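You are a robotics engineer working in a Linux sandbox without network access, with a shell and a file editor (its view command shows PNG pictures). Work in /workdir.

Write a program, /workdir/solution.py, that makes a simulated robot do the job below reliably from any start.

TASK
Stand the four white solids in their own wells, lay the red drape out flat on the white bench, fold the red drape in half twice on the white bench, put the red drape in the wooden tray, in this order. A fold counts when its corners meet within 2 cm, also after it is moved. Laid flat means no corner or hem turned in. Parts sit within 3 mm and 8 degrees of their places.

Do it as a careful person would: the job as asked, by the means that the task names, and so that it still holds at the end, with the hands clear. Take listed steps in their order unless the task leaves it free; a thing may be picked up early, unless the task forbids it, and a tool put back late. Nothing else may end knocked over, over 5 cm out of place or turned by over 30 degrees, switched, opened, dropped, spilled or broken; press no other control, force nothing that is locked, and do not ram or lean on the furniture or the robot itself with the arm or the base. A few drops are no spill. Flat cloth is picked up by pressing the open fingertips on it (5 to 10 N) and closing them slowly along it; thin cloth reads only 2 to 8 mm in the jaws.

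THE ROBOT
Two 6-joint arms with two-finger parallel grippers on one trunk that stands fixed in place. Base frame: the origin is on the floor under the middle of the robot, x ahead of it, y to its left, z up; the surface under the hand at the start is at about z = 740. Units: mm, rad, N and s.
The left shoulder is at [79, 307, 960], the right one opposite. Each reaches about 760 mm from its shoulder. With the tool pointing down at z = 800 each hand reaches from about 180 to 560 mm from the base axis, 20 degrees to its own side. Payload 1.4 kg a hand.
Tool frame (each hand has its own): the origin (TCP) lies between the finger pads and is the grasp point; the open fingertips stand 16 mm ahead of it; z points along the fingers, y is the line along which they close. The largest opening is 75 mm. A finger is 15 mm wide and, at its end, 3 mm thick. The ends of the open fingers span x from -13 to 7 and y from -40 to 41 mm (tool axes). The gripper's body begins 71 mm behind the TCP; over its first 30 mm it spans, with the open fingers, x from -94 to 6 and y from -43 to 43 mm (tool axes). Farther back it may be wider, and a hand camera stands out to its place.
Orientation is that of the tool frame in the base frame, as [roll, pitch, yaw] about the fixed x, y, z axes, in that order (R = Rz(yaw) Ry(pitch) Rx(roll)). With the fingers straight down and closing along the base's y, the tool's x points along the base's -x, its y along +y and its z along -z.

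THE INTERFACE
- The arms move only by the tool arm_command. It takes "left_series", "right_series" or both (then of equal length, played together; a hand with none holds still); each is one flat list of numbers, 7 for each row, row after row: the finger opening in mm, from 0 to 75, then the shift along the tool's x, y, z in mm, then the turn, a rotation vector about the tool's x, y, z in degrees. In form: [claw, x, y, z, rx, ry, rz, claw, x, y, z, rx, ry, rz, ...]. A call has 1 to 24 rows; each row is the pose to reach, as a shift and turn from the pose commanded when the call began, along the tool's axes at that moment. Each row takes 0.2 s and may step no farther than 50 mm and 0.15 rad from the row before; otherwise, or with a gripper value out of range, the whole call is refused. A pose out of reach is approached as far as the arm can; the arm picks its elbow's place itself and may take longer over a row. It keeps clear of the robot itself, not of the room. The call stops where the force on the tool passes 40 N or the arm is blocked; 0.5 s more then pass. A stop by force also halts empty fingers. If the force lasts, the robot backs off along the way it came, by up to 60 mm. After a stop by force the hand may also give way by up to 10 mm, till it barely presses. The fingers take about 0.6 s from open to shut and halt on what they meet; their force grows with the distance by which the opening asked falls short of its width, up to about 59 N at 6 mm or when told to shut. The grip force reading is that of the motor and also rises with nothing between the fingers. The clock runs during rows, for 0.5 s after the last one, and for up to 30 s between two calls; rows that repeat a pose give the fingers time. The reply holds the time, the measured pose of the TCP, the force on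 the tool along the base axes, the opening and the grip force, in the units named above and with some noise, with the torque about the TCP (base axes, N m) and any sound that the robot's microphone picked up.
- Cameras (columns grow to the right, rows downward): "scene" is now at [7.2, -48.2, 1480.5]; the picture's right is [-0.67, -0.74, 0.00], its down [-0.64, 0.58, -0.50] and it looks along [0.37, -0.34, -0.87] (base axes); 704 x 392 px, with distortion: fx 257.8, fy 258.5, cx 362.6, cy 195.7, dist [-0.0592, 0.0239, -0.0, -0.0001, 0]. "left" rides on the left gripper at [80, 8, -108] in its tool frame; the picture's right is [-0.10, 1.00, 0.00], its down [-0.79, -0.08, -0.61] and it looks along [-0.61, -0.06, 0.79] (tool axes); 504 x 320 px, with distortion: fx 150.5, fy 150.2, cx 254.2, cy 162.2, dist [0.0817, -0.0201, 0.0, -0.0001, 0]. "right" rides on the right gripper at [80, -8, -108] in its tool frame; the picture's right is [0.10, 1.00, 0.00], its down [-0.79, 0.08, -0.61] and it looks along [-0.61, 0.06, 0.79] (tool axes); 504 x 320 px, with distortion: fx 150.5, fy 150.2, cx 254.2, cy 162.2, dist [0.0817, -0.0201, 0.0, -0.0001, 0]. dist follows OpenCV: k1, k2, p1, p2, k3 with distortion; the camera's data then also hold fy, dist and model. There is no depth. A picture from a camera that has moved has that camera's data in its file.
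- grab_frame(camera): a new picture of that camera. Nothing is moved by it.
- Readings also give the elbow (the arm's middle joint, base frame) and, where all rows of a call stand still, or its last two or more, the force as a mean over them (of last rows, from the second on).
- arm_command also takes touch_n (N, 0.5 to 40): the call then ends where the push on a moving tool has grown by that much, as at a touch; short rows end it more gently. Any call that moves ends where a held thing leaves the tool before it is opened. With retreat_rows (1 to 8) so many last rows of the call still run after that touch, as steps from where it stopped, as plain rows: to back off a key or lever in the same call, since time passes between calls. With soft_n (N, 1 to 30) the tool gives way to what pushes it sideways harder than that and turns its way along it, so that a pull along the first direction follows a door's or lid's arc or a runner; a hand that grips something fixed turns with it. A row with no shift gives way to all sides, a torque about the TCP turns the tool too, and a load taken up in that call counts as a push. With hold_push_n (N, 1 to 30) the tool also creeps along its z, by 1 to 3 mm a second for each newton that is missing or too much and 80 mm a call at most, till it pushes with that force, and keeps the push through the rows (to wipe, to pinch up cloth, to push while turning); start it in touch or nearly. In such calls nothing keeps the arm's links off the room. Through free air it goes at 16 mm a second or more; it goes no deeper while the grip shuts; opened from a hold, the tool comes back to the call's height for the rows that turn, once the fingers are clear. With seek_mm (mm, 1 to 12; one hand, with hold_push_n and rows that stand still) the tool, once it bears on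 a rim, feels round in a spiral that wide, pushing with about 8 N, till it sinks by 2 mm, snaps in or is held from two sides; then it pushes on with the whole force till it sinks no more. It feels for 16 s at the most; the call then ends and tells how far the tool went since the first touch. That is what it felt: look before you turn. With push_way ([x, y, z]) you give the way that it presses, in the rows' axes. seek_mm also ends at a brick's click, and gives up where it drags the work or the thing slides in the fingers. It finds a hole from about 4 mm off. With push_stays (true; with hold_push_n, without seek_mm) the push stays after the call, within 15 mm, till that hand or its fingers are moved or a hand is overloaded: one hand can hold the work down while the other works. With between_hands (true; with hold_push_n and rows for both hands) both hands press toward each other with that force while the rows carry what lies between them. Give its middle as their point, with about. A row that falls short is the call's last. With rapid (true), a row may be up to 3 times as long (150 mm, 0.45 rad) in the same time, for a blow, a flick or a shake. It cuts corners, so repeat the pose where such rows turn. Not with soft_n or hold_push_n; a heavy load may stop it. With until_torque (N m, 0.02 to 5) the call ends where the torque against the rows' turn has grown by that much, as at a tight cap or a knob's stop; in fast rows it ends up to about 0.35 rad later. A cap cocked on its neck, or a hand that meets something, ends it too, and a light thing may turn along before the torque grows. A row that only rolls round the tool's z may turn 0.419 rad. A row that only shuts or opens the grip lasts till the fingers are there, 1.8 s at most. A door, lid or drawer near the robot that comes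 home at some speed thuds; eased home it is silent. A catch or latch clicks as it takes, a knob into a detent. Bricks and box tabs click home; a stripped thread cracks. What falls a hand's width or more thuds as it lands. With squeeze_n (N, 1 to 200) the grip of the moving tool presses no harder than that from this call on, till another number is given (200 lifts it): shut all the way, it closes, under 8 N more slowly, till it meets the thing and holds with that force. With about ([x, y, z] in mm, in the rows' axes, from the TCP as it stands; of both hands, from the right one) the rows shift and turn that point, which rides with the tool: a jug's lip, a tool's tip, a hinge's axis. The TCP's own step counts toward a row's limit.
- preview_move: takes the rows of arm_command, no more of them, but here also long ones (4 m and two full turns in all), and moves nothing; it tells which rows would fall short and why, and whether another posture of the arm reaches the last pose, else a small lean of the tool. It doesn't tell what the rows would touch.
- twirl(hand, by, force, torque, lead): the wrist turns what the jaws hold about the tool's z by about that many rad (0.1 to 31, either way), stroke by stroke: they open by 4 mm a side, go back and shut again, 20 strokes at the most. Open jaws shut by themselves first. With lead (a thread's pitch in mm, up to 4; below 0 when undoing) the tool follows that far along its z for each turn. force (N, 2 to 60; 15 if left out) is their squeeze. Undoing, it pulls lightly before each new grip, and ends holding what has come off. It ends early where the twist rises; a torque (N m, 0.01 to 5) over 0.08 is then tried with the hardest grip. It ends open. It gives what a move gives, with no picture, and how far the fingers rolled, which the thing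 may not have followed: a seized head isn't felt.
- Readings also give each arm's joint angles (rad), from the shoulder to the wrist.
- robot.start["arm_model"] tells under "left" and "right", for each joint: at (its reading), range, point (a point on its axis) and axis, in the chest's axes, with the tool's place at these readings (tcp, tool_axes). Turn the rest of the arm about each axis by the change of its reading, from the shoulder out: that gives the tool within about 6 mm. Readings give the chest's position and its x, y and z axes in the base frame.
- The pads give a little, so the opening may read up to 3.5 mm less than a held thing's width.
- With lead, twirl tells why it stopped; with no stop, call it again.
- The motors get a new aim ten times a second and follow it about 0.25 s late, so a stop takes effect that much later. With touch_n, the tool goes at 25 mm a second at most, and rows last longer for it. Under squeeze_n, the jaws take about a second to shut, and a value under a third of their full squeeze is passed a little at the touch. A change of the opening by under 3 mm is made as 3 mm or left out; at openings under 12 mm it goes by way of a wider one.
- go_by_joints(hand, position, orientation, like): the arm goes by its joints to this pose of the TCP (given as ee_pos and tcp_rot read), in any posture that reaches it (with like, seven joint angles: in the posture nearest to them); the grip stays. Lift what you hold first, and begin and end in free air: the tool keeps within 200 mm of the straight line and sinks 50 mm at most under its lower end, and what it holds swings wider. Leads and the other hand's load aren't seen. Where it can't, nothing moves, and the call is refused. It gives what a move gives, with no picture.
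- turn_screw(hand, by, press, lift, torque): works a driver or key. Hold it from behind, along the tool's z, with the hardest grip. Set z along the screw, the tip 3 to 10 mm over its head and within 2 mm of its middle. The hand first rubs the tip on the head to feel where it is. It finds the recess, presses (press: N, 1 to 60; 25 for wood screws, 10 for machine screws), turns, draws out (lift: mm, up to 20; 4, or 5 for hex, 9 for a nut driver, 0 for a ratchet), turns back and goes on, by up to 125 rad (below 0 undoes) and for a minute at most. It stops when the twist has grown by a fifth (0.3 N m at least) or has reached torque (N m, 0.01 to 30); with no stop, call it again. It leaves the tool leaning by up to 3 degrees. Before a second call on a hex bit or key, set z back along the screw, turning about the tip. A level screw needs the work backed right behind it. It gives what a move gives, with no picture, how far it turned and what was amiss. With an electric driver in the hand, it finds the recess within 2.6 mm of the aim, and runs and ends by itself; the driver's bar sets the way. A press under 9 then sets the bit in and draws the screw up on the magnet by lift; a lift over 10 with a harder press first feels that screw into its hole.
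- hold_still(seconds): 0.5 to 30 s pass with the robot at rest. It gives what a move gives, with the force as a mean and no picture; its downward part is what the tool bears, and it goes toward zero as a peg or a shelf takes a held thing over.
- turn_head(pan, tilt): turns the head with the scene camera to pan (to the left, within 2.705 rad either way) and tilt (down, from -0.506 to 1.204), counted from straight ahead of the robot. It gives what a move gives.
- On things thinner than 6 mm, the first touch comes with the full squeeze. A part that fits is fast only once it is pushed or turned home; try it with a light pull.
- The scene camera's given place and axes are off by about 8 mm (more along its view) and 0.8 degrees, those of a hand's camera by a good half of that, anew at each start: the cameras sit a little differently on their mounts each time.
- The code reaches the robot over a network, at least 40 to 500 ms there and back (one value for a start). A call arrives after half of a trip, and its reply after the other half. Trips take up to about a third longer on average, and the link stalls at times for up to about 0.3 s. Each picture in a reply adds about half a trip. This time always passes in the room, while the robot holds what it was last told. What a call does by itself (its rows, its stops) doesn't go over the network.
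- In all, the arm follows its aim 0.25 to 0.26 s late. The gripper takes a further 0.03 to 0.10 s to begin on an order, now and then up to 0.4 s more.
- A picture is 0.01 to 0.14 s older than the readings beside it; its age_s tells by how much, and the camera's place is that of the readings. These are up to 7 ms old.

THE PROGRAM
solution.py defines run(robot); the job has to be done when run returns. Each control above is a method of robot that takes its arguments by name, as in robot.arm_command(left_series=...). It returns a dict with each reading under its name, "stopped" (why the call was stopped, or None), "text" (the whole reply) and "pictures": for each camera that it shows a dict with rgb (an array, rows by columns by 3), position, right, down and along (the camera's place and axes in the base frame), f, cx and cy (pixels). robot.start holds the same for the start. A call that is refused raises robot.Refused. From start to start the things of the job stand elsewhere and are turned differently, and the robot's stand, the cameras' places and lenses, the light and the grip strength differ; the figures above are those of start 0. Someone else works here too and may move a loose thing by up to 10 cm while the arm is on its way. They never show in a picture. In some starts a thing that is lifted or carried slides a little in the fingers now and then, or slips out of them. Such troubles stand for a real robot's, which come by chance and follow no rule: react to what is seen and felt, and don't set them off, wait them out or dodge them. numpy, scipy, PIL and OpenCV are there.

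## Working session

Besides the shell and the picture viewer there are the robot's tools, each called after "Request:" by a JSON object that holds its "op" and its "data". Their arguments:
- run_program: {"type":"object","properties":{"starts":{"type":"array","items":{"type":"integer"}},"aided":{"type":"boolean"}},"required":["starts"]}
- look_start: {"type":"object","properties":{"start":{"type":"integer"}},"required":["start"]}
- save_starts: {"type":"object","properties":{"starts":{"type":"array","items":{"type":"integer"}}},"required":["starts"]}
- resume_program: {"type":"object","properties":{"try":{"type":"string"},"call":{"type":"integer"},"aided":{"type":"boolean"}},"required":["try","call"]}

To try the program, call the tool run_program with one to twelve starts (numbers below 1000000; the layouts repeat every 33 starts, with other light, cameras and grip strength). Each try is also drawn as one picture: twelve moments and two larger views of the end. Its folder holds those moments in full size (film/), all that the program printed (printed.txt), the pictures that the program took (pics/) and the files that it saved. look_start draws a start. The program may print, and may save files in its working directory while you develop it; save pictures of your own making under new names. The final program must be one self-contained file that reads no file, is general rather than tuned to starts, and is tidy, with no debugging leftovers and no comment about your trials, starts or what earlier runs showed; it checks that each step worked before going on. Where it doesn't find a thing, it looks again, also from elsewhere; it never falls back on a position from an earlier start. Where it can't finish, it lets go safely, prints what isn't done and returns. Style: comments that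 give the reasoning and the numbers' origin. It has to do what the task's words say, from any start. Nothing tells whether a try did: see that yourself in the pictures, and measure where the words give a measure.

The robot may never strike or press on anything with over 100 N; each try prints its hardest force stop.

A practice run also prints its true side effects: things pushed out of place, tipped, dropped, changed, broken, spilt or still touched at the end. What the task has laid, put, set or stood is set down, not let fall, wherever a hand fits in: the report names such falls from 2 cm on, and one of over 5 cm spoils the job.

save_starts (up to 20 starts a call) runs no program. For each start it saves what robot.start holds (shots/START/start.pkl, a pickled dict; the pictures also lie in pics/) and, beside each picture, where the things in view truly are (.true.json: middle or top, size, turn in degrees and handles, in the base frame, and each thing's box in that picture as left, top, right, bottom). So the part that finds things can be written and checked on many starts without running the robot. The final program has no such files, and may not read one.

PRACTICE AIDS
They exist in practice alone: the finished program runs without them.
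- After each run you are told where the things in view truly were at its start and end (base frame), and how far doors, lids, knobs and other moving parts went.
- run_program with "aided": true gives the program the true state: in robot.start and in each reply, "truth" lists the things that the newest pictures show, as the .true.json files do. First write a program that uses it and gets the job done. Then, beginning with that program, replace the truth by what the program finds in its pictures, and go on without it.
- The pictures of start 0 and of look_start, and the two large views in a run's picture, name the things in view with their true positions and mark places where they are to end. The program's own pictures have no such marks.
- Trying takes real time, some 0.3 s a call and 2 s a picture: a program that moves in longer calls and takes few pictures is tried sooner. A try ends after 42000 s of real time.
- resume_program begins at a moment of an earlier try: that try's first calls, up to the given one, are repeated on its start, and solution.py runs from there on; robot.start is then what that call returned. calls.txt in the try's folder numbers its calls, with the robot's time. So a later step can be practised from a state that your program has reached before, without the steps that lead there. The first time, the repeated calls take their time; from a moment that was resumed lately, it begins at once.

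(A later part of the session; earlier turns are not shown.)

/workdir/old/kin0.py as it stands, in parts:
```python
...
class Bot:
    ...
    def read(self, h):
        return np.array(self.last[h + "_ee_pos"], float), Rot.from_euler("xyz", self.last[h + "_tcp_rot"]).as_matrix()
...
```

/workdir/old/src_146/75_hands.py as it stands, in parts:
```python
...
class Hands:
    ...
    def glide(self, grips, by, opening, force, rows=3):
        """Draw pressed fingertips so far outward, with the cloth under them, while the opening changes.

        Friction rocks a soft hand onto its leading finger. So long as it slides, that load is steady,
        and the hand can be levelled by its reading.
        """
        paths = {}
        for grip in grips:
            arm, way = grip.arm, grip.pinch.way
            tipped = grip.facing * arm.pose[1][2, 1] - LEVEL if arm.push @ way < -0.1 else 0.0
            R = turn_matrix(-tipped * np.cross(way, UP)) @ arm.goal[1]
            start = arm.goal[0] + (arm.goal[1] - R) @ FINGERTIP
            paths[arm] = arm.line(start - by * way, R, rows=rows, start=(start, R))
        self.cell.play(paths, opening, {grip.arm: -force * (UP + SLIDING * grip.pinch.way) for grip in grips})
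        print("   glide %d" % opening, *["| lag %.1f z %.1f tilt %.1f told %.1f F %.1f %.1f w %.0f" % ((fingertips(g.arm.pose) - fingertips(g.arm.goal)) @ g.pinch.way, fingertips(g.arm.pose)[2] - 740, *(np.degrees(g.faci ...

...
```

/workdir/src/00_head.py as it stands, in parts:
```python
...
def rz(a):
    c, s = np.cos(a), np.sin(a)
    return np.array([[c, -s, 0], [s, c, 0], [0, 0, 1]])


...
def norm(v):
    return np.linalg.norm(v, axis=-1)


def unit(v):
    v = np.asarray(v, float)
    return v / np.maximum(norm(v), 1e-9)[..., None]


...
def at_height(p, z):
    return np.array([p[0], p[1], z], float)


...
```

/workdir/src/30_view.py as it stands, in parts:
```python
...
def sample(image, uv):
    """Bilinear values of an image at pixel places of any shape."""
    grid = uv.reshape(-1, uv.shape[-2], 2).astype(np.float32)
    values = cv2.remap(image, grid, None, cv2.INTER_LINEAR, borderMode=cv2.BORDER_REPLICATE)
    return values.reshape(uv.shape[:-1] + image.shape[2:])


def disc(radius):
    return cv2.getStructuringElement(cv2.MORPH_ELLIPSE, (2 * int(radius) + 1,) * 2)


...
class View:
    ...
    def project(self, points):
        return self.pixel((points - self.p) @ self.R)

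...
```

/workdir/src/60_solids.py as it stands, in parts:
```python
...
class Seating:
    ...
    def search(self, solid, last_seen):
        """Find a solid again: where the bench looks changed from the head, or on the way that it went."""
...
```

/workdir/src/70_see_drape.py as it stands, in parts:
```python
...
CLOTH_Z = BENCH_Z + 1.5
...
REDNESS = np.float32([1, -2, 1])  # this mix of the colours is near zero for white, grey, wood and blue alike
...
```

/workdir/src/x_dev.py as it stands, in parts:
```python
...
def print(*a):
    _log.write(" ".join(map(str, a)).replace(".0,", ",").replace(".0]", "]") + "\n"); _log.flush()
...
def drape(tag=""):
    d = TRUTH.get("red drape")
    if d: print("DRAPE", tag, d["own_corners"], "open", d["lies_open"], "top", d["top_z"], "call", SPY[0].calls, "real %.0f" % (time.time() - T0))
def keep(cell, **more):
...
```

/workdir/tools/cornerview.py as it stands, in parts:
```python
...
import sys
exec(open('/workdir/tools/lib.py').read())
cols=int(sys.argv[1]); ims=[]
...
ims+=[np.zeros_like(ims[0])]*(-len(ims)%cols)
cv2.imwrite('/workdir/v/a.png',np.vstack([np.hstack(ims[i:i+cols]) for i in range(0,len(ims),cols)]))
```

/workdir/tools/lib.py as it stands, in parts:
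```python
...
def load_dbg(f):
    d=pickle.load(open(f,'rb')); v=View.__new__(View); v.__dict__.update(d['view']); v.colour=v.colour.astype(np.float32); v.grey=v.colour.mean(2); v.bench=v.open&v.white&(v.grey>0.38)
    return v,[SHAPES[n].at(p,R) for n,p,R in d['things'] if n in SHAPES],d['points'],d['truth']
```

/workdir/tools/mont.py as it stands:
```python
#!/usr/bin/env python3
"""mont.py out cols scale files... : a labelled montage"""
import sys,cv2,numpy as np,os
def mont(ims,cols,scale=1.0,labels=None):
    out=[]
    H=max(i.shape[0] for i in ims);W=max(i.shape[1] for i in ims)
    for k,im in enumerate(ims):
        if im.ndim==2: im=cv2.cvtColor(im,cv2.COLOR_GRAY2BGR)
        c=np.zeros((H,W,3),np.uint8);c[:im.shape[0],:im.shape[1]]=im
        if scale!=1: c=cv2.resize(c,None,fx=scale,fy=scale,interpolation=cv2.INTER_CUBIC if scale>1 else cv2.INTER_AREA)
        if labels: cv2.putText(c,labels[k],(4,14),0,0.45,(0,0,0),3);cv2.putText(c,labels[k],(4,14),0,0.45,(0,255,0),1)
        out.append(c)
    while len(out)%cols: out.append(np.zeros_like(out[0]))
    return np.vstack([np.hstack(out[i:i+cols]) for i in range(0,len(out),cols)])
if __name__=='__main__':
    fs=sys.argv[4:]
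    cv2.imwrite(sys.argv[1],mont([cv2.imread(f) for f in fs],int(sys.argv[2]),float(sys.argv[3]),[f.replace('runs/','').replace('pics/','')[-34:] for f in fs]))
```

```bash
cd /workdir && cat tools/gath.py; python3 tools/gath.py 167; for s in 139 140 146 156; do echo "== $s"; awk '/RESULT fold1/{c++} c==1' runs/167_start$s/log.txt | awk '{print} /RESULT fold2/{exit}' | grep -vE "quad|agreement" | cut -c1-190; done
```

```text
import glob,re,sys
import numpy as np
rows=[]
g=lambda l:np.array([[int(v) for v in re.search(r' %s (\S+)'%k,l).group(1).split(',')] for k in 'xyz'])
for d in sorted(sum([glob.glob('runs/%s_*'%a) for a in sys.argv[1:]],[])):
    L=open(d+'/log.txt').read().split('\n'); st=0; S={}
    for l in L:
        if l.startswith('   packet'): st=1; S={'lean':[]}
        if not st: continue
        if l.startswith('   agreement'): S['lean'].append(l.split('] [')[1].split(']')[0].split()[1])
        for k in ('before','pressed','shut','hang'):
            if l.startswith('T '+k+' ') and k not in S: S[k]=l
        if 'hang' in S and (l.startswith('T folded') or l.startswith('T LAID')):
            b,p,s,h,f=(g(x) for x in (S['before'],S['pressed'],S['shut'],S['hang'],l)); o=np.argsort(h[0])
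            tp=lambda k:np.array([[int(v) for v in a.split(',')]+[float(w)] for a,w in re.findall(r'tip (\S+) w(\S+)',S[k])])
            w=max(np.linalg.norm(f[:,i]-f[:,j]) for i in range(4) for j in range(4))
            side=np.sign(b[0]); o=np.lexsort((b[2],side))
            t=tp('pressed')
            rows.append((w,'%-10s %3d | x %s y %s | travel %s | tip %s %s | w %s %s lean %s'%(d[5:].replace('start',''),w,b[0,o],b[1,o]-int(t[1,1]),((p-s)[0]*side)[o].astype(int),t[0,:3].astype(int),t[1,:3].astype(int),tp('shut')[:,3],tp('hang')[:,3],S['lean'])))
            st=0
for w,r in sorted(rows): print(re.sub(r'\s+',' ',r).replace("'",''))
167_136 10 | x [-196 -196 192 191] y [-22 -21 -16 -16] | travel [12 13 18 20] | tip [-1 83 4] [ -2 -75 -2] | w [2.2 3. ] [2.2 3. ] lean [30., -10.]
167_159 13 | x [-197 -197 197 197] y [-24 -28 -16 -19] | travel [17 18 20 20] | tip [-4 83 -3] [ 1 -75 4] | w [2. 3.1] [2.4 3.1] lean [15., 30.]
167_140 18 | x [-196 -194 191 194] y [-16 -14 -27 -30] | travel [13 14 19 21] | tip [-3 85 0] [ -2 -74 0] | w [2.1 2.7] [1.9 2.5] lean [10., -25.]
167_143 19 | x [-196 -195 192 195] y [-22 -25 -25 -30] | travel [16 19 21 20] | tip [-2 85 1] [ 2 -73 4] | w [2.3 2.3] [2.3 2.3] lean [5., -25.]
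167_163 20 | x [-194 -198 190 195] y [-21 -22 -19 -20] | travel [20 21 14 18] | tip [ 0 86 -2] [ 1 -76 -1] | w [1.7 2.9] [1.7 2.6] lean [15., -20.]
167_146 30 | x [-201 -197 197 186] y [-18 -17 -26 -25] | travel [18 16 18 13] | tip [ 0 86 0] [ -2 -78 0] | w [2.9 2.7] [2.9 2.6] lean [15., -20.]
167_132 55 | x [-200 -181 197 178] y [-25 -11 -17 -1] | travel [14 14 19 18] | tip [-1 86 1] [ -4 -75 -1] | w [2.7 2.7] [2.7 2.7] lean [30., -10.]
167_141 67 | x [-201 -197 191 199] y [-22 -24 -30 -28] | travel [19 18 14 16] | tip [ 0 82 1] [ -1 -73 1] | w [2.2 2.7] [2.2 2.7] lean [15., -20.]
167_133 129 | x [-202 -200 194 179] y [-19 -23 -30 -13] | travel [ 8 15 9 18] | tip [-4 83 0] [ -6 -75 5] | w [3. 1.9] [3. 2.1] lean [5., 40.]
167_140 141 | x [-195 -193 191 196] y [-17 -24 -21 -27] | travel [ 9 14 5 18] | tip [-2 85 -1] [ 1 -74 0] | w [2.2 2.2] [2.2 2.2] lean [5., -25.]
167_139 169 | x [-194 -193 189 187] y [-18 -20 -18 -20] | travel [ 9 13 30 24] | tip [-3 86 -1] [ 1 -73 -2] | w [3. 2.2] [3. 2.2] lean [30., -5.]
167_146 180 | x [-201 -198 190 194] y [-19 -22 -25 -25] | travel [ 7 16 12 15] | tip [-4 84 0] [ -4 -78 0] | w [2.1 2.2] [2.1 2.2] lean [15., -20.]
167_156 240 | x [-192 -201 201 185] y [-26 -27 -16 -17] | travel [12 19 5 7] | tip [ 2 83 -1] [ -3 -73 1] | w [1.7 1.9] [1.9 1.9] lean [30., -10.]
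== 139
RESULT fold1 [ 3. 10.] z [ 3. 13.  3.  1.] top 14.0 open 0.5 call 309 real 1935
   check 7
   refind holder 0.87 vs truth [ 4.9 -1.3  2.3] tilt 0/0
   refind tray 0.78 vs truth [-1.2  0.2  2.2] tilt 0/0
   turned [ 440.  -222.7] 30
   touch [0.1 0.5 0.1] [-3.9 -0.5 -0.4]
   refind holder 0.87 vs truth [ 4.9 -1.2  2.3] tilt 0/0
   refind tray 0.77 vs truth [-1.3  0.3  2.2] tilt 0/0
   refind holder 0.87 vs truth [ 4.9 -1.3  2.3] tilt 0/0
   refind tray 0.79 vs truth [-1.2  0.1  2.2] tilt 0/0
   packet [ 380. -100.] 5
T before x 189,187,-193,-194 y -91,-93,-93,-91 z 3,14,3,1 top 14 tip 152,864,220 w0.0 tip -525,172,225 w0.0 
   ends [ 0.3 -0.1] [] [1.6]
   touch [-1.7 -0.4  1.3] [-1.3  1.4  1.2]
   misses [ 1.4 -0.1]
T pressed x 189,187,-193,-194 y -91,-93,-93,-91 z 3,14,3,1 top 14 tip -3,86,-1 w50.0 tip 1,-73,-2 w48.5 
  ! stopped in row 4 (right hand): the held thing left the tool; the commanded pose is now the measured one [19.5, 18.8]
T shut x 159,163,-180,-185 y -107,-104,-83,-78 z 3,12,2,1 top 26 tip 7,81,5 w3.0 tip 1,-72,6 w2.2 
   stretch 197 162
   from 240
T hang x 223,265,215,177 y -26,-91,-94,66 z 1,25,11,1 top 206 tip 240,84,189 w3.0 tip 234,-73,192 w2.2 
   lack 0.01 [-7. 40. -3. -1. 21.  5.]
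   lack 0.01 [-2. 48. -6. -1. 27.  6.]
   lack 0.09 [-16.  80.  11.   5.  48.   1.]
   refind holder 0.88 vs truth [ 4.8 -1.3  2.3] tilt 0/0
   refind tray 0.77 vs truth [-1.4  0.3  2.2] tilt 0/0
T folded x 100,58,52,38 y -8,-99,-110,59 z 18,10,1,1 top 31 
RESULT fold2 169 z [18. 10.  1.  1.] top 31.0 open 0.3 call 365 real 2343
== 140
RESULT fold1 [8. 9.] z [2. 1. 1. 4.] top 15.0 open 0.5 call 255 real 1561
   check 5
   refind holder 0.88 vs truth [-1.1  3.6  2.1] tilt 0/0
   refind tray 0.91 vs truth [ 0.8 -2.7  2.4] tilt 0/0
   turned [420.  136.4] 20
   touch [-2.4  0.4  1.1] [ 0.8 -0.8  1.6]
   refind holder 0.88 vs truth [-1.1  3.7  2.1] tilt 0/0
   refind tray 0.91 vs truth [ 0.8 -2.7  2.4] tilt 0/0
   refind holder 0.88 vs truth [-1.1  3.7  2.1] tilt 0/0
   refind tray 0.91 vs truth [ 0.7 -2.6  2.5] tilt 0/0
   packet [380.  20.] 0
T before x 196,191,-195,-193 y -101,-95,-91,-98 z 2,1,1,4 top 15 tip -281,501,224 w0.0 tip -668,-378,225 w0.0 
   ends [ 0.2 -0.3] [-3.1  0.7] [2.4 5.4]
   touch [-0.7  2.2  1.3] [-0.9  1.4  2.5]
   misses [-0.2  0.3]
T pressed x 196,190,-195,-192 y -101,-94,-91,-97 z 2,1,1,4 top 15 tip -2,85,-1 w48.4 tip 1,-74,0 w49.6 
T shut x 178,185,-186,-178 y -100,-87,-80,-88 z 2,1,1,4 top 24 tip -1,85,4 w2.2 tip -1,-73,6 w2.2 
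   stretch 197 164
   from 240
T hang x 272,272,190,216 y -96,-12,45,-90 z 12,1,1,8 top 206 tip 238,78,195 w2.2 tip 235,-78,192 w2.2 
   lack 0.01 [ -6.  27.   7. -11.  31.  16.]
   lack 0.07 [  7.  65.  -2. -27.  21.  47.]
   refind holder 0.88 vs truth [-1.2  3.6  2.1] tilt 0/0
   refind tray 0.90 vs truth [ 0.8 -2.7  2.4] tilt 0/0
T folded x 69,121,82,33 y -100,4,41,-86 z 3,1,1,1 top 32 
RESULT fold2 142 z [3. 1. 1. 1.] top 32.0 open 0.29 call 307 real 1975
== 146
RESULT fold1 [5. 5.] z [2. 3. 2. 1.] top 11.0 open 0.5 call 206 real 1148
   check 8
   refind holder 0.88 vs truth [0.1 3.9 2.2] tilt 0/0
   refind tray 0.87 vs truth [0.4 0.7 2.5] tilt 0/0
   turned [420.   81.9] 20
   touch [-2.6  1.4  0.6] [-3.4 -1.4  1.9]
   refind holder 0.88 vs truth [-0.   3.9  2.2] tilt 0/0
   refind tray 0.87 vs truth [0.3 0.7 2.5] tilt 0/0
   refind holder 0.88 vs truth [-0.   3.9  2.3] tilt 0/0
   refind tray 0.87 vs truth [0.3 0.7 2.5] tilt 0/0
   packet [380.   0.] 0
T before x 190,194,-198,-201 y -103,-103,-100,-97 z 2,3,2,1 top 8 tip -234,567,227 w0.0 tip -662,-295,221 w0.0 
   ends [-1.2 -2.1] [-1.  -1.1] [1.2]
   touch [-1.8  0.6  0.5] [-0.5 -2.3  2.5]
   misses [1.4 1.4]
T pressed x 190,194,-197,-200 y -103,-103,-98,-95 z 2,3,2,1 top 8 tip -4,84,0 w47.8 tip -4,-78,0 w50.2 
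T shut x 178,179,-181,-193 y -97,-98,-98,-90 z 2,3,2,1 top 23 tip -4,84,4 w2.1 tip -4,-76,5 w2.2 
   stretch 197 166
   from 240
T hang x 250,250,225,190 y 55,-100,-97,-12 z 8,17,12,1 top 207 tip 236,79,195 w2.1 tip 238,-80,196 w2.2 
   lack 0.01 [-4. 35.  6. -9. 22. 12.]
   lack 0.07 [10. 71. -9.  2. 52. 12.]
   refind holder 0.88 vs truth [-0.   3.9  2.3] tilt 0/0
   refind tray 0.87 vs truth [0.4 0.7 2.6] tilt 0/0
T folded x 74,70,69,100 y 67,-111,-100,-8 z 30,1,1,1 top 41 
RESULT fold2 180 z [30.  1.  1.  1.] top 41.0 open 0.3 call 258 real 1597
== 156
RESULT fold1 [ 8. 19.] z [ 2. 12.  2.  1.] top 16.0 open 0.5 call 323 real 1830
   check 7
   refind holder 0.78 vs truth [ 2.4 -0.   2.1] tilt 0/0
   refind tray 0.73 vs truth [-6.8 -5.3  2.1] tilt 0/0
   turned [ 420. -235.] 35
   touch [ 0.8  0.3 -0.5] [-2.9  0.5  1.3]
   refind holder 0.78 vs truth [ 2.2 -0.   2.1] tilt 0/0
   refind tray 0.76 vs truth [-6.9 -5.5  2. ] tilt 0/0
   refind holder 0.78 vs truth [ 2.3 -0.   2.1] tilt 0/0
   refind tray 0.73 vs truth [-7.  -5.4  2. ] tilt 0/0
   packet [ 380. -240.] 15
T before x -201,185,201,-192 y -100,-90,-89,-99 z 3,12,2,1 top 13 tip 135,857,224 w0.0 tip -513,141,224 w0.0 
   ends [0.6 0.5] [] [-4.7  1.7]
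   touch [0.7 0.1 0.3] [-2.1  1.   2.8]
   misses [-0.6  1. ]
T pressed x -201,185,201,-192 y -100,-90,-89,-99 z 2,12,2,1 top 12 tip 2,83,-1 w50.4 tip -3,-73,1 w48.3 
T shut x -182,178,196,-180 y -98,-85,-85,-95 z 2,12,2,1 top 24 tip 1,81,5 w1.7 tip -1,-71,5 w1.9 
   stretch 175 155
   from 240
T hang x 228,253,248,119 y -88,-83,60,100 z 5,17,2,1 top 211 tip 239,74,199 w1.9 tip 235,-72,190 w1.9 
   lack 0.01 [-2. 34. -1.  6. 14.  1.]
   lack 0.01 [-2. 43. -7.  4. 15. -1.]
   lack 0.12 [-12.  84.   2.  -3.  23.   6.]
   refind holder 0.78 vs truth [ 2.3 -0.1  2.2] tilt 0/0
   refind tray 0.76 vs truth [-7.  -5.5  2. ] tilt 0/0
T folded x 63,56,133,-30 y -108,-105,122,82 z 1,11,2,1 top 47 
RESULT fold2 240 z [ 1. 11.  2.  1.] top 47.0 open 0.34 call 376 real 2180
```

```bash
cd /workdir && cat > tools/gw.py <<'P'
import glob,re,sys
import numpy as np
rows=[]
g=lambda l:np.array([[int(v) for v in re.search(r' %s (\S+)'%k,l).group(1).split(',')] for k in 'xyz'])
tp=lambda l:np.array([[int(v) for v in a.split(',')]+[float(w)] for a,w in re.findall(r'tip (\S+) w(\S+)',l)])
for d in sorted(sum([glob.glob('runs/%s_*'%a) for a in sys.argv[1:]],[])):
    L=open(d+'/log.txt').read().split('\n'); st=0; S={}; w1=None
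    for l in L:
        if l.startswith('RESULT flat'): w1=None
        if l.startswith('T hang') and not st and len(tp(l))==2: w1=tp(l)[:,3]
        if l.startswith('   packet'): st=1; S={'lean':[],'ev':''}
        if not st: continue
        if l.startswith('   agreement'): S['lean'].append(l.split('] [')[1].split(']')[0].split()[1])
        if l.startswith('  !') and 'shut' not in S and 'pressed' in S: S['ev']+='!'
        if l.startswith('   misses'): S['n']=S.get('n',0)+1
        for k in ('before','pressed','shut','hang'):
            if l.startswith('T '+k+' ') and k not in S: S[k]=l
        if 'hang' in S and (l.startswith('T folded') or l.startswith('T LAID')):
            b,p,s,h,f=(g(x) for x in (S['before'],S['pressed'],S['shut'],S['hang'],l))
            w=max(np.linalg.norm(f[:,i]-f[:,j]) for i in range(4) for j in range(4))
            side=np.sign(b[0]); o=np.lexsort((b[2],side)); t=tp(S['pressed'])
            rows.append((w,'%-10s %3d | x %s y %s | travel %s | tipx %s z %s | w1 %s w %s lean %s n%d %s'%(d[5:].replace('start',''),w,b[0,o],b[1,o]-int(t[1,1]),((p-s)[0]*side)[o].astype(int),t[:,0].astype(int),t[:,2].astype(int),w1,tp(S['hang'])[:,3],S['lean'],S.get('n',0),S['ev'])))
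            st=0
for w,r in sorted(rows): print(re.sub(r'\s+',' ',r).replace("'",''))
P
python3 tools/gw.py 163 165 166 167
```

```text
167_136 10 | x [-196 -196 192 191] y [-22 -21 -16 -16] | travel [12 13 18 20] | tipx [-1 -2] z [ 4 -2] | w1 [1.8 1.8] w [2.2 3. ] lean [30., -10.] n1 
166_25 11 | x [-196 -193 187 193] y [-28 -28 -25 -28] | travel [15 16 14 16] | tipx [-2 -4] z [-1 4] | w1 [1.9 1.9] w [2.2 3. ] lean [10., 35.] n3 
163_17 11 | x [-199 -198 198 195] y [-20 -19 -23 -26] | travel [17 19 12 16] | tipx [-1 0] z [-1 4] | w1 [2.4 2. ] w [2. 3.1] lean [15., 25.] n2 
163_29 11 | x [-191 -196 197 200] y [-22 -23 -19 -21] | travel [20 22 18 20] | tipx [0 0] z [0 0] | w1 [1.9 1.9] w [2. 3.2] lean [15., -20.] n3 
163_22 11 | x [-197 -198 189 195] y [-24 -19 -24 -28] | travel [17 18 16 17] | tipx [-4 0] z [-1 3] | w1 [1.8 1.8] w [2.2 2.9] lean [15., -20.] n2 
165_73 11 | x [-193 -193 197 200] y [-20 -19 -13 -20] | travel [14 16 15 17] | tipx [-4 -1] z [-1 0] | w1 [2.2 1.8] w [2.9 3.6] lean [25., -10.] n2 
165_82 12 | x [-190 -183 194 195] y [-26 -26 -14 -14] | travel [12 12 15 16] | tipx [-1 0] z [ 6 -2] | w1 [2.1 1.8] w [2.7 3. ] lean [40., 0.] n1 
163_12 12 | x [-196 -199 197 198] y [-18 -19 -19 -21] | travel [14 13 20 19] | tipx [ 0 -1] z [ 0 -1] | w1 [1.9 1.9] w [2.7 3. ] lean [25., -10.] n1 
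165_90 12 | x [-194 -187 193 195] y [-21 -23 -21 -22] | travel [16 15 16 19] | tipx [1 1] z [ 3 -1] | w1 [1.8 1.8] w [2.1 3.5] lean [45., 5.] n1 
166_93 13 | x [-196 -194 194 199] y [-23 -25 -23 -22] | travel [17 18 16 17] | tipx [0 2] z [-1 2] | w1 [2.2 2. ] w [2. 2.9] lean [15., -20.] n2 
163_25 13 | x [-199 -199 192 195] y [-29 -28 -22 -27] | travel [10 10 18 19] | tipx [-3 -5] z [-1 5] | w1 [1.9 1.9] w [2.2 2.6] lean [10., 35.] n2 
167_159 13 | x [-197 -197 197 197] y [-24 -28 -16 -19] | travel [17 18 20 20] | tipx [-4 1] z [-3 4] | w1 [1.7 2. ] w [2.4 3.1] lean [15., 30.] n2 
166_22 16 | x [-201 -200 189 196] y [-17 -20 -25 -27] | travel [16 18 15 18] | tipx [-3 -2] z [-1 2] | w1 [1.8 1.8] w [1.8 2.5] lean [20., -15.] n1 
163_0 16 | x [-197 -193 190 199] y [-20 -19 -21 -23] | travel [17 16 33 28] | tipx [0 0] z [ 6 -2] | w1 [1.9 1.9] w [2.2 3. ] lean [30., -10.] n1 
165_80 16 | x [-199 -199 192 197] y [-21 -23 -27 -28] | travel [15 17 22 23] | tipx [-1 -3] z [-2 -2] | w1 [1.8 1.9] w [2.1 2.9] lean [15., -20.] n1 
165_97 16 | x [-195 -193 195 198] y [-21 -21 -17 -22] | travel [15 14 16 15] | tipx [-2 1] z [-1 1] | w1 [1.8 1.8] w [2.2 2.6] lean [20., -15.] n1 
163_4 16 | x [-191 -194 193 192] y [-27 -26 -31 -24] | travel [12 14 16 16] | tipx [ 1 -2] z [-2 -3] | w1 [1.8 1.8] w [1.6 2.2] lean [40., -5.] n1 
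163_21 17 | x [-203 -198 188 197] y [-18 -21 -25 -26] | travel [19 17 16 19] | tipx [-1 -2] z [-1 1] | w1 [2.2 1.7] w [1.7 2.5] lean [10., -30.] n2 
166_12 17 | x [-195 -197 197 197] y [-19 -22 -7 -14] | travel [12 15 20 19] | tipx [-1 -2] z [-1 -1] | w1 [1.9 1.9] w [2.7 2.7] lean [25., -10.] n2 
163_26 17 | x [-197 -194 194 195] y [-24 -23 -20 -24] | travel [15 15 19 18] | tipx [-3 0] z [ 1 -3] | w1 [1.8 1.8] w [2.2 2.9] lean [15., -20.] n3 
165_84 18 | x [-195 -196 194 189] y [-23 -24 -19 -16] | travel [14 13 15 15] | tipx [-2 5] z [ 0 -1] | w1 [1.8 1.8] w [2.6 3. ] lean [15., -20.] n3 
165_96 18 | x [-191 -195 198 196] y [-26 -25 -16 -24] | travel [12 13 21 41] | tipx [1 0] z [ 2 -1] | w1 [1.6 2.3] w [2.8 3. ] lean [35., -10.] n1 
167_140 18 | x [-196 -194 191 194] y [-16 -14 -27 -30] | travel [13 14 19 21] | tipx [-3 -2] z [0 0] | w1 [2.2 2.2] w [1.9 2.5] lean [10., -25.] n2 
167_143 19 | x [-196 -195 192 195] y [-22 -25 -25 -30] | travel [16 19 21 20] | tipx [-2 2] z [1 4] | w1 [1.7 1.7] w [2.3 2.3] lean [5., -25.] n3 
166_74 19 | x [-197 -192 188 193] y [-17 -11 -23 -26] | travel [12 14 16 21] | tipx [-3 -7] z [ 0 -3] | w1 [1.8 1.8] w [2.2 2.9] lean [10., -25.] n2 
167_163 20 | x [-194 -198 190 195] y [-21 -22 -19 -20] | travel [20 21 14 18] | tipx [0 1] z [-2 -1] | w1 [1.9 2.2] w [1.7 2.6] lean [15., -20.] n2 !
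165_77 25 | x [-188 -193 198 184] y [-20 -24 -25 -10] | travel [13 13 19 19] | tipx [-2 1] z [-2 6] | w1 [1.8 2.1] w [2.1 2.5] lean [-10., 35.] n2 
166_29 27 | x [-192 -193 200 192] y [-26 -26 -20 -5] | travel [20 20 20 18] | tipx [-1 4] z [0 1] | w1 [1.9 1.9] w [2.2 2.7] lean [15., -20.] n2 
165_73 29 | x [-194 -195 198 195] y [-20 -19 -15 -17] | travel [13 14 17 20] | tipx [-4 -2] z [0 1] | w1 [2.2 1.8] w [2.2 1.8] lean [25., -15.] n2 
167_146 30 | x [-201 -197 197 186] y [-18 -17 -26 -25] | travel [18 16 18 13] | tipx [ 0 -2] z [0 0] | w1 [1.8 1.8] w [2.9 2.6] lean [15., -20.] n2 
166_80 31 | x [-198 -184 194 185] y [-22 -7 -19 -11] | travel [21 21 24 23] | tipx [-2 -2] z [-2 -2] | w1 [1.8 1.9] w [1.9 2.2] lean [15., -20.] n2 
165_72 32 | x [-199 -183 195 202] y [-10 -11 -16 -16] | travel [17 15 19 19] | tipx [-3 -2] z [0 0] | w1 [2.2 1.8] w [2. 2.3] lean [15., -20.] n2 
165_77 35 | x [-192 -195 195 191] y [-28 -23 -29 -28] | travel [22 26 25 25] | tipx [-1 -6] z [-2 6] | w1 [1.8 1.8] w [2.2 2.6] lean [5., 40.] n3 
163_8 35 | x [-196 -189 199 194] y [ -7 -17 -26 -26] | travel [43 35 20 20] | tipx [-2 0] z [-1 -1] | w1 [1.8 1.8] w [1.8 2.4] lean [5., -30.] n4 
165_74 36 | x [-195 -196 188 193] y [-24 -26 -23 -24] | travel [ 9 9 20 23] | tipx [-1 -6] z [ 1 -3] | w1 [1.8 2.2] w [2.2 3.2] lean [20., -20.] n2 
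166_82 39 | x [-192 -183 188 187] y [-20 -16 -28 -21] | travel [14 14 13 15] | tipx [-1 0] z [ 6 -2] | w1 [1.8 1.8] w [2.4 3.3] lean [45., 5.] n1 
166_26 42 | x [-199 -191 193 195] y [-23 -23 -27 -23] | travel [ 9 11 43 44] | tipx [-3 0] z [ 1 -3] | w1 [1.8 1.8] w [2.2 2.2] lean [15., -20.] n1 !
167_132 55 | x [-200 -181 197 178] y [-25 -11 -17 -1] | travel [14 14 19 18] | tipx [-1 -4] z [ 1 -1] | w1 [1.9 2.3] w [2.7 2.7] lean [30., -10.] n1 
165_93 57 | x [-199 -195 195 198] y [-17 -21 -20 -23] | travel [22 20 12 13] | tipx [-2 2] z [0 2] | w1 [1.8 2. ] w [2.2 2.4] lean [20., -15.] n2 
167_141 67 | x [-201 -197 191 199] y [-22 -24 -30 -28] | travel [19 18 14 16] | tipx [ 0 -1] z [1 1] | w1 [1.8 2.2] w [2.2 2.7] lean [15., -20.] n2 
166_0 82 | x [-193 -182 197 193] y [-24 -9 -20 -21] | travel [17 16 16 16] | tipx [-2 -2] z [ 6 -1] | w1 [2.2 1.9] w [3. 3.3] lean [35., -10.] n1 
167_133 129 | x [-202 -200 194 179] y [-19 -23 -30 -13] | travel [ 8 15 9 18] | tipx [-4 -6] z [0 5] | w1 [1.8 1.8] w [3. 2.1] lean [5., 40.] n1 
167_140 141 | x [-195 -193 191 196] y [-17 -24 -21 -27] | travel [ 9 14 5 18] | tipx [-2 1] z [-1 0] | w1 [1.8 2.2] w [2.2 2.2] lean [5., -25.] n1 
165_82 160 | x [-191 -189 197 201] y [-27 -26 -27 -26] | travel [ 7 12 7 18] | tipx [1 1] z [ 6 -2] | w1 [2.1 1.8] w [2.1 1.8] lean [35., 0.] n1 !
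167_139 169 | x [-194 -193 189 187] y [-18 -20 -18 -20] | travel [ 9 13 30 24] | tipx [-3 1] z [-1 -2] | w1 [1.8 1.8] w [3. 2.2] lean [30., -5.] n1 !
167_146 180 | x [-201 -198 190 194] y [-19 -22 -25 -25] | travel [ 7 16 12 15] | tipx [-4 -4] z [0 0] | w1 [1.8 2. ] w [2.1 2.2] lean [15., -20.] n1 
167_156 240 | x [-192 -201 201 185] y [-26 -27 -16 -17] | travel [12 19 5 7] | tipx [ 2 -3] z [-1 1] | w1 [1.9 1.9] w [1.9 1.9] lean [30., -10.] n1 
166_21 270 | x [-196 -195 191 198] y [-20 -22 -24 -24] | travel [10 14 8 17] | tipx [-1 1] z [0 0] | w1 [2. 2.2] w [1.7 2.2] lean [15., -20.] n3 
```

```bash
cd /workdir && cat > /tmp/cv.py <<'P'
exec(open('/workdir/tools/lib.py').read())
import re
tiles=[];rows=[]
for d in sorted(glob.glob('/workdir/runs/167_*')):
    L=[l for l in open(d+'/log.txt') if l.startswith('CORNER')]
    for l in L:
        call=int(l.split()[-1]); f=d+'/dbg_%03d_corner.pkl'%call
        v,_,pts,T=load_dbg(f); o=np.array(T['red drape']['own_corners'],float); place=np.array(pts[0][0])
        i=norm((o-place)[:,:2]).argmin(); hems=[unit((o[(i+k)%4]-o[i])*[1,1,0]) for k in (1,-1)]
        dg=unit(hems[0]+hems[1]); hems=np.array([rz(np.pi/4)@dg,rz(-np.pi/4)@dg])
        steps = np.arange(-35, 75)
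        spots = at_height(place, CLOTH_Z) + np.dstack(np.meshgrid(steps, steps, indexing="ij")) @ hems
        redness = sample(cv2.GaussianBlur(v.colour @ REDNESS, (0, 0), 0.5), v.project(spots))
        cloth = cv2.morphologyEx(np.uint8(redness > np.maximum(0.45 * cv2.dilate(redness, disc(3)), 0.06)), cv2.MORPH_OPEN, disc(1))
        P=np.argwhere(cloth)
        s=(v.p-place)@hems.T/(v.p[2]-740); sa,sl=(s[0]+s[1])/2**.5,(s[0]-s[1])/2**.5
        tip=P[P.sum(1)<=P.sum(1).min()+1].mean(0); t=tip.round().astype(int)
        m=np.array([np.median(r[:, at + 8:at + 45].argmax(0)) for r, at in ((cloth, t[1]), (cloth.T, t[0]))])
        e=tip-m; ea,el=(e[0]+e[1])/2**.5,(e[0]-e[1])/2**.5
        z=o[i,2]-740; inn=re.search(r' in (\S+)',l)
        rows.append((z,'%s %3d k%s z%2d in%5s slant %5.2f %5.2f off %5.1f %5.1f  zest %5.1f'%(d[-3:],call,l.split()[1],z,inn[1] if inn else '',sa,sl,ea,el,-el/sl)))
        im=np.clip(sample(v.colour,v.project(spots))*215,0,255).astype(np.uint8)[...,::-1]
        im=cv2.resize(im,None,fx=1.5,fy=1.5); cv2.putText(im,'%s/%d z%d'%(d[-3:],call,z),(2,12),0,.42,(255,0,0),1); cv2.putText(im,'%.1f %.1f'%(sa,sl),(2,26),0,.42,(255,0,0),1)
        tiles.append((z,im))
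for z,r in sorted(rows,reverse=True): print(r)
tiles=[t for z,t in sorted(tiles,key=lambda t:-t[0])][:32]+[t for (z,t),(_,r) in zip(tiles,rows) if r[:3] in('141','136','143') and float(r.split('off')[1].split()[0])>6 and z<4]
while len(tiles)%8: tiles.append(tiles[0]*0)
cv2.imwrite('/workdir/v/a.png',np.vstack([np.hstack(tiles[i:i+8]) for i in range(0,len(tiles),8)]))
P
python3 /tmp/cv.py
```

```text
132 232 k0 z27 in      slant  1.97  0.81 off  -0.9   0.0  zest  -0.0
133 432 k1 z25 in 25.1 slant  1.04 -0.99 off  -4.5  22.2  zest  22.4
146 409 k0 z16 in  3.8 slant  0.07  1.56 off   3.9 -19.4  zest  12.4
156 718 k0 z13 in  9.0 slant  0.05  0.51 off   7.5  -3.8  zest   7.5
156 260 k0 z12 in 13.8 slant  0.65 -1.16 off   7.6   2.1  zest   1.8
140 518 k0 z12 in  4.7 slant  0.03 -0.40 off   1.8   2.8  zest   7.1
156 726 k1 z11 in  6.9 slant  0.06  0.47 off   4.0  -2.8  zest   6.0
140 527 k0 z11 in 15.3 slant  0.10  1.08 off  10.4   0.5  zest  -0.4
156 268 k1 z10 in  4.0 slant  0.64 -1.08 off  -0.3   7.1  zest   6.5
139 251 k0 z10 in  7.8 slant  1.25 -0.92 off  -4.5   5.7  zest   6.2
132 218 k0 z10 in  3.9 slant  0.13 -0.19 off   4.0   0.4  zest   2.3
143 349 k1 z 9 in  9.6 slant -0.05 -0.27 off   6.1  -4.0  zest -15.1
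143 341 k0 z 9 in 10.3 slant -0.05 -0.30 off   8.2  -2.8  zest  -9.6
133 424 k0 z 9 in 43.0 slant  1.08 -1.00 off  11.1  -1.9  zest  -2.0
132 226 k1 z 9 in  1.8 slant  0.13 -0.15 off   1.8  -0.7  zest  -4.6
159 264 k1 z 8 in  1.5 slant  0.36 -0.86 off   1.8   3.2  zest   3.7
159 256 k0 z 8 in  2.2 slant  0.36 -0.90 off   1.2   3.8  zest   4.2
140 534 k1 z 8 in  6.3 slant  0.08  1.05 off   5.4  -5.9  zest   5.6
140 515 k1 z 8 in  0.7 slant  0.60 -1.32 off  -1.6   6.6  zest   5.0
139 259 k1 z 8 in 10.7 slant  1.23 -0.87 off   0.4   2.1  zest   2.4
140 507 k0 z 7 in  3.0 slant  0.64 -1.32 off   0.4   5.2  zest   3.9
156 704 k0 z 6 in  6.6 slant  0.65 -1.16 off   4.7   1.0  zest   0.8
140 204 k0 z 6 in  1.6 slant  0.14  0.49 off   1.9  -0.4  zest   0.9
136 355 k0 z 6 in  1.5 slant  0.04  0.50 off   1.8  -3.5  zest   7.1
136 352 k1 z 6 in  0.9 slant  0.13 -0.16 off   3.2  -1.4  zest  -8.8
136 344 k0 z 6 in  3.1 slant  0.14 -0.18 off   3.3  -1.6  zest  -9.0
156 712 k1 z 5 in  4.2 slant  0.60 -1.08 off   3.3   0.2  zest   0.2
140 521 k0 z 5 in -0.2 slant  0.12  0.26 off   3.2   4.2  zest -16.4
159 267 k0 z 4 in -1.6 slant  0.15  0.35 off   0.4  -1.4  zest   4.1
156 715 k0 z 4 in  0.5 slant  0.12 -0.26 off   4.0  -1.7  zest  -6.4
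143 330 k0 z 4 in  3.5 slant  0.78 -1.54 off   2.6  -0.9  zest  -0.6
141 238 k0 z 4 in -0.7 slant  0.10 -1.22 off   0.4  -1.4  zest  -1.2
163 201 k0 z 3 in  3.4 slant  0.08 -1.08 off   4.7   2.8  zest   2.6
156 277 k0 z 3 in  5.0 slant  1.47  0.59 off  -1.7   1.4  zest  -2.4
143 338 k1 z 3 in  0.6 slant  0.73 -1.51 off   1.8  -1.4  zest  -0.9
133 444 k0 z 3 in -1.7 slant  0.19  1.75 off   0.4   0.0  zest  -0.0
156 285 k1 z 2 in  2.8 slant  1.40  0.59 off  -1.0   0.7  zest  -1.2
140 218 k1 z 2 in  2.7 slant  0.14  1.45 off   4.0  -3.8  zest   2.6
140 210 k0 z 2 in  4.1 slant  0.16  1.45 off   5.4  -3.1  zest   2.1
140 201 k0 z 2 in  1.6 slant  0.03 -0.49 off   1.8  -0.7  zest  -1.4
139 268 k0 z 2 in  2.0 slant  0.03  1.20 off   1.9  -3.1  zest   2.5
139 262 k0 z 2 in  1.6 slant  0.14 -0.07 off   3.3  -1.6  zest -22.3
163 211 k0 z 1 in  2.6 slant  0.09  1.31 off   2.6  -1.7  zest   1.3
163 208 k0 z 1 in -0.3 slant  0.02  0.28 off   3.9   4.2  zest -15.0
163 204 k0 z 1 in -2.2 slant  0.02 -0.13 off  -1.0   0.7  zest   5.6
159 280 k1 z 1 in -2.9 slant  0.11  1.55 off   3.9   0.7  zest  -0.5
159 273 k0 z 1 in  6.6 slant  0.13  1.68 off   6.1  -1.1  zest   0.7
159 253 k1 z 1 in  8.4 slant  0.59 -1.40 off   3.9   0.0  zest   0.0
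159 245 k0 z 1 in  7.1 slant  0.59 -1.40 off   2.5  -0.7  zest  -0.5
156 737 k1 z 1 in  3.1 slant  1.43  0.59 off   1.8   2.1  zest  -3.6
156 729 k0 z 1 in  4.5 slant  1.48  0.58 off   1.1   3.5  zest  -6.1
156 274 k0 z 1 in  1.3 slant  0.04  0.42 off   1.8  -1.4  zest   3.4
156 271 k0 z 1 in -3.9 slant  0.12 -0.19 off   1.9  -0.2  zest  -1.2
146 406 k0 z 1 in -5.1 slant  0.02  0.44 off  -1.1  -1.1  zest   2.4
146 402 k0 z 1 in  3.8 slant -0.11 -0.38 off   3.2  -2.8  zest  -7.4
146 399 k1 z 1 in  3.7 slant  0.63 -1.32 off   1.1   1.1  zest   0.9
146 391 k0 z 1 in  5.1 slant  0.74 -1.42 off   1.8   1.4  zest   1.0
146 167 k0 z 1 in  0.1 slant  0.06  1.31 off   1.9  -3.1  zest   2.3
146 164 k0 z 1 in -3.4 slant  0.02  0.37 off   0.4   1.4  zest  -3.9
146 160 k0 z 1 in  4.0 slant -0.10 -0.30 off   1.9  -1.6  zest  -5.5
146 157 k1 z 1 in  0.6 slant  0.54 -1.16 off  -0.2  -3.3  zest  -2.8
146 149 k0 z 1 in  4.1 slant  0.57 -1.19 off   0.4  -4.2  zest  -3.6
143 363 k1 z 1 in 10.0 slant  1.96  1.54 off   4.0  -1.7  zest   1.1
143 355 k0 z 1 in  0.7 slant  1.68  1.34 off   4.6  -2.1  zest   1.6
143 352 k0 z 1 in  1.2 slant  0.11  0.41 off   2.6  -0.5  zest   1.2
143 243 k2 z 1 in 25.7 slant  0.74 -1.50 off  11.8  14.4  zest   9.6
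143 235 k1 z 1 in 24.8 slant  0.73 -1.44 off  13.2   2.1  zest   1.4
143 227 k0 z 1 in 27.7 slant  0.82 -1.54 off  13.9   0.4  zest   0.2
141 263 k2 z 1 in  2.4 slant  0.06  1.49 off   3.3  -2.1  zest   1.4
141 256 k1 z 1 in  3.1 slant  0.07  1.42 off   6.9  -4.2  zest   3.0
141 248 k0 z 1 in  4.5 slant  0.09  1.57 off   9.7  -6.1  zest   3.9
141 245 k0 z 1 in -0.4 slant  0.01  0.36 off   1.1   0.0  zest  -0.0
141 241 k0 z 1 in  3.1 slant -0.07 -0.23 off   1.1  -0.3  zest  -1.1
140 198 k1 z 1 in  2.5 slant  1.05 -1.04 off   1.8  -2.1  zest  -2.0
140 190 k0 z 1 in  4.7 slant  1.09 -1.07 off   3.9  -2.8  zest  -2.6
139 265 k0 z 1 in -1.3 slant -0.01  0.11 off   0.4   2.1  zest -19.4
136 366 k1 z 1 in  6.2 slant  1.51  1.43 off   3.3   2.1  zest  -1.5
136 358 k0 z 1 in  4.8 slant  1.58  1.47 off   5.4   2.4  zest  -1.6
136 341 k1 z 1 in  3.7 slant  0.86 -1.48 off   4.7   0.7  zest   0.5
136 333 k0 z 1 in  2.3 slant  0.91 -1.54 off   3.2   3.5  zest   2.3
136 245 k2 z 1 in 11.7 slant  0.87 -1.50 off  11.1  -3.8  zest  -2.5
136 237 k1 z 1 in 11.1 slant  0.85 -1.50 off  11.0  -4.6  zest  -3.0
136 229 k0 z 1 in  9.0 slant  0.87 -1.57 off  11.0  -2.4  zest  -1.5
133 438 k0 z 1 in -2.9 slant  0.14  0.40 off   1.8   0.0  zest  -0.0
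133 435 k0 z 1 in  1.0 slant  0.05 -0.49 off   0.4   0.0  zest   0.0
132 229 k0 z 1 in  0.5 slant  0.04  0.17 off   0.4   0.7  zest  -4.2
132 215 k1 z 1 in  0.0 slant  0.77 -1.24 off   2.5   1.4  zest   1.1
132 207 k0 z 1 in -0.7 slant  0.82 -1.26 off   4.7   3.1  zest   2.4
```

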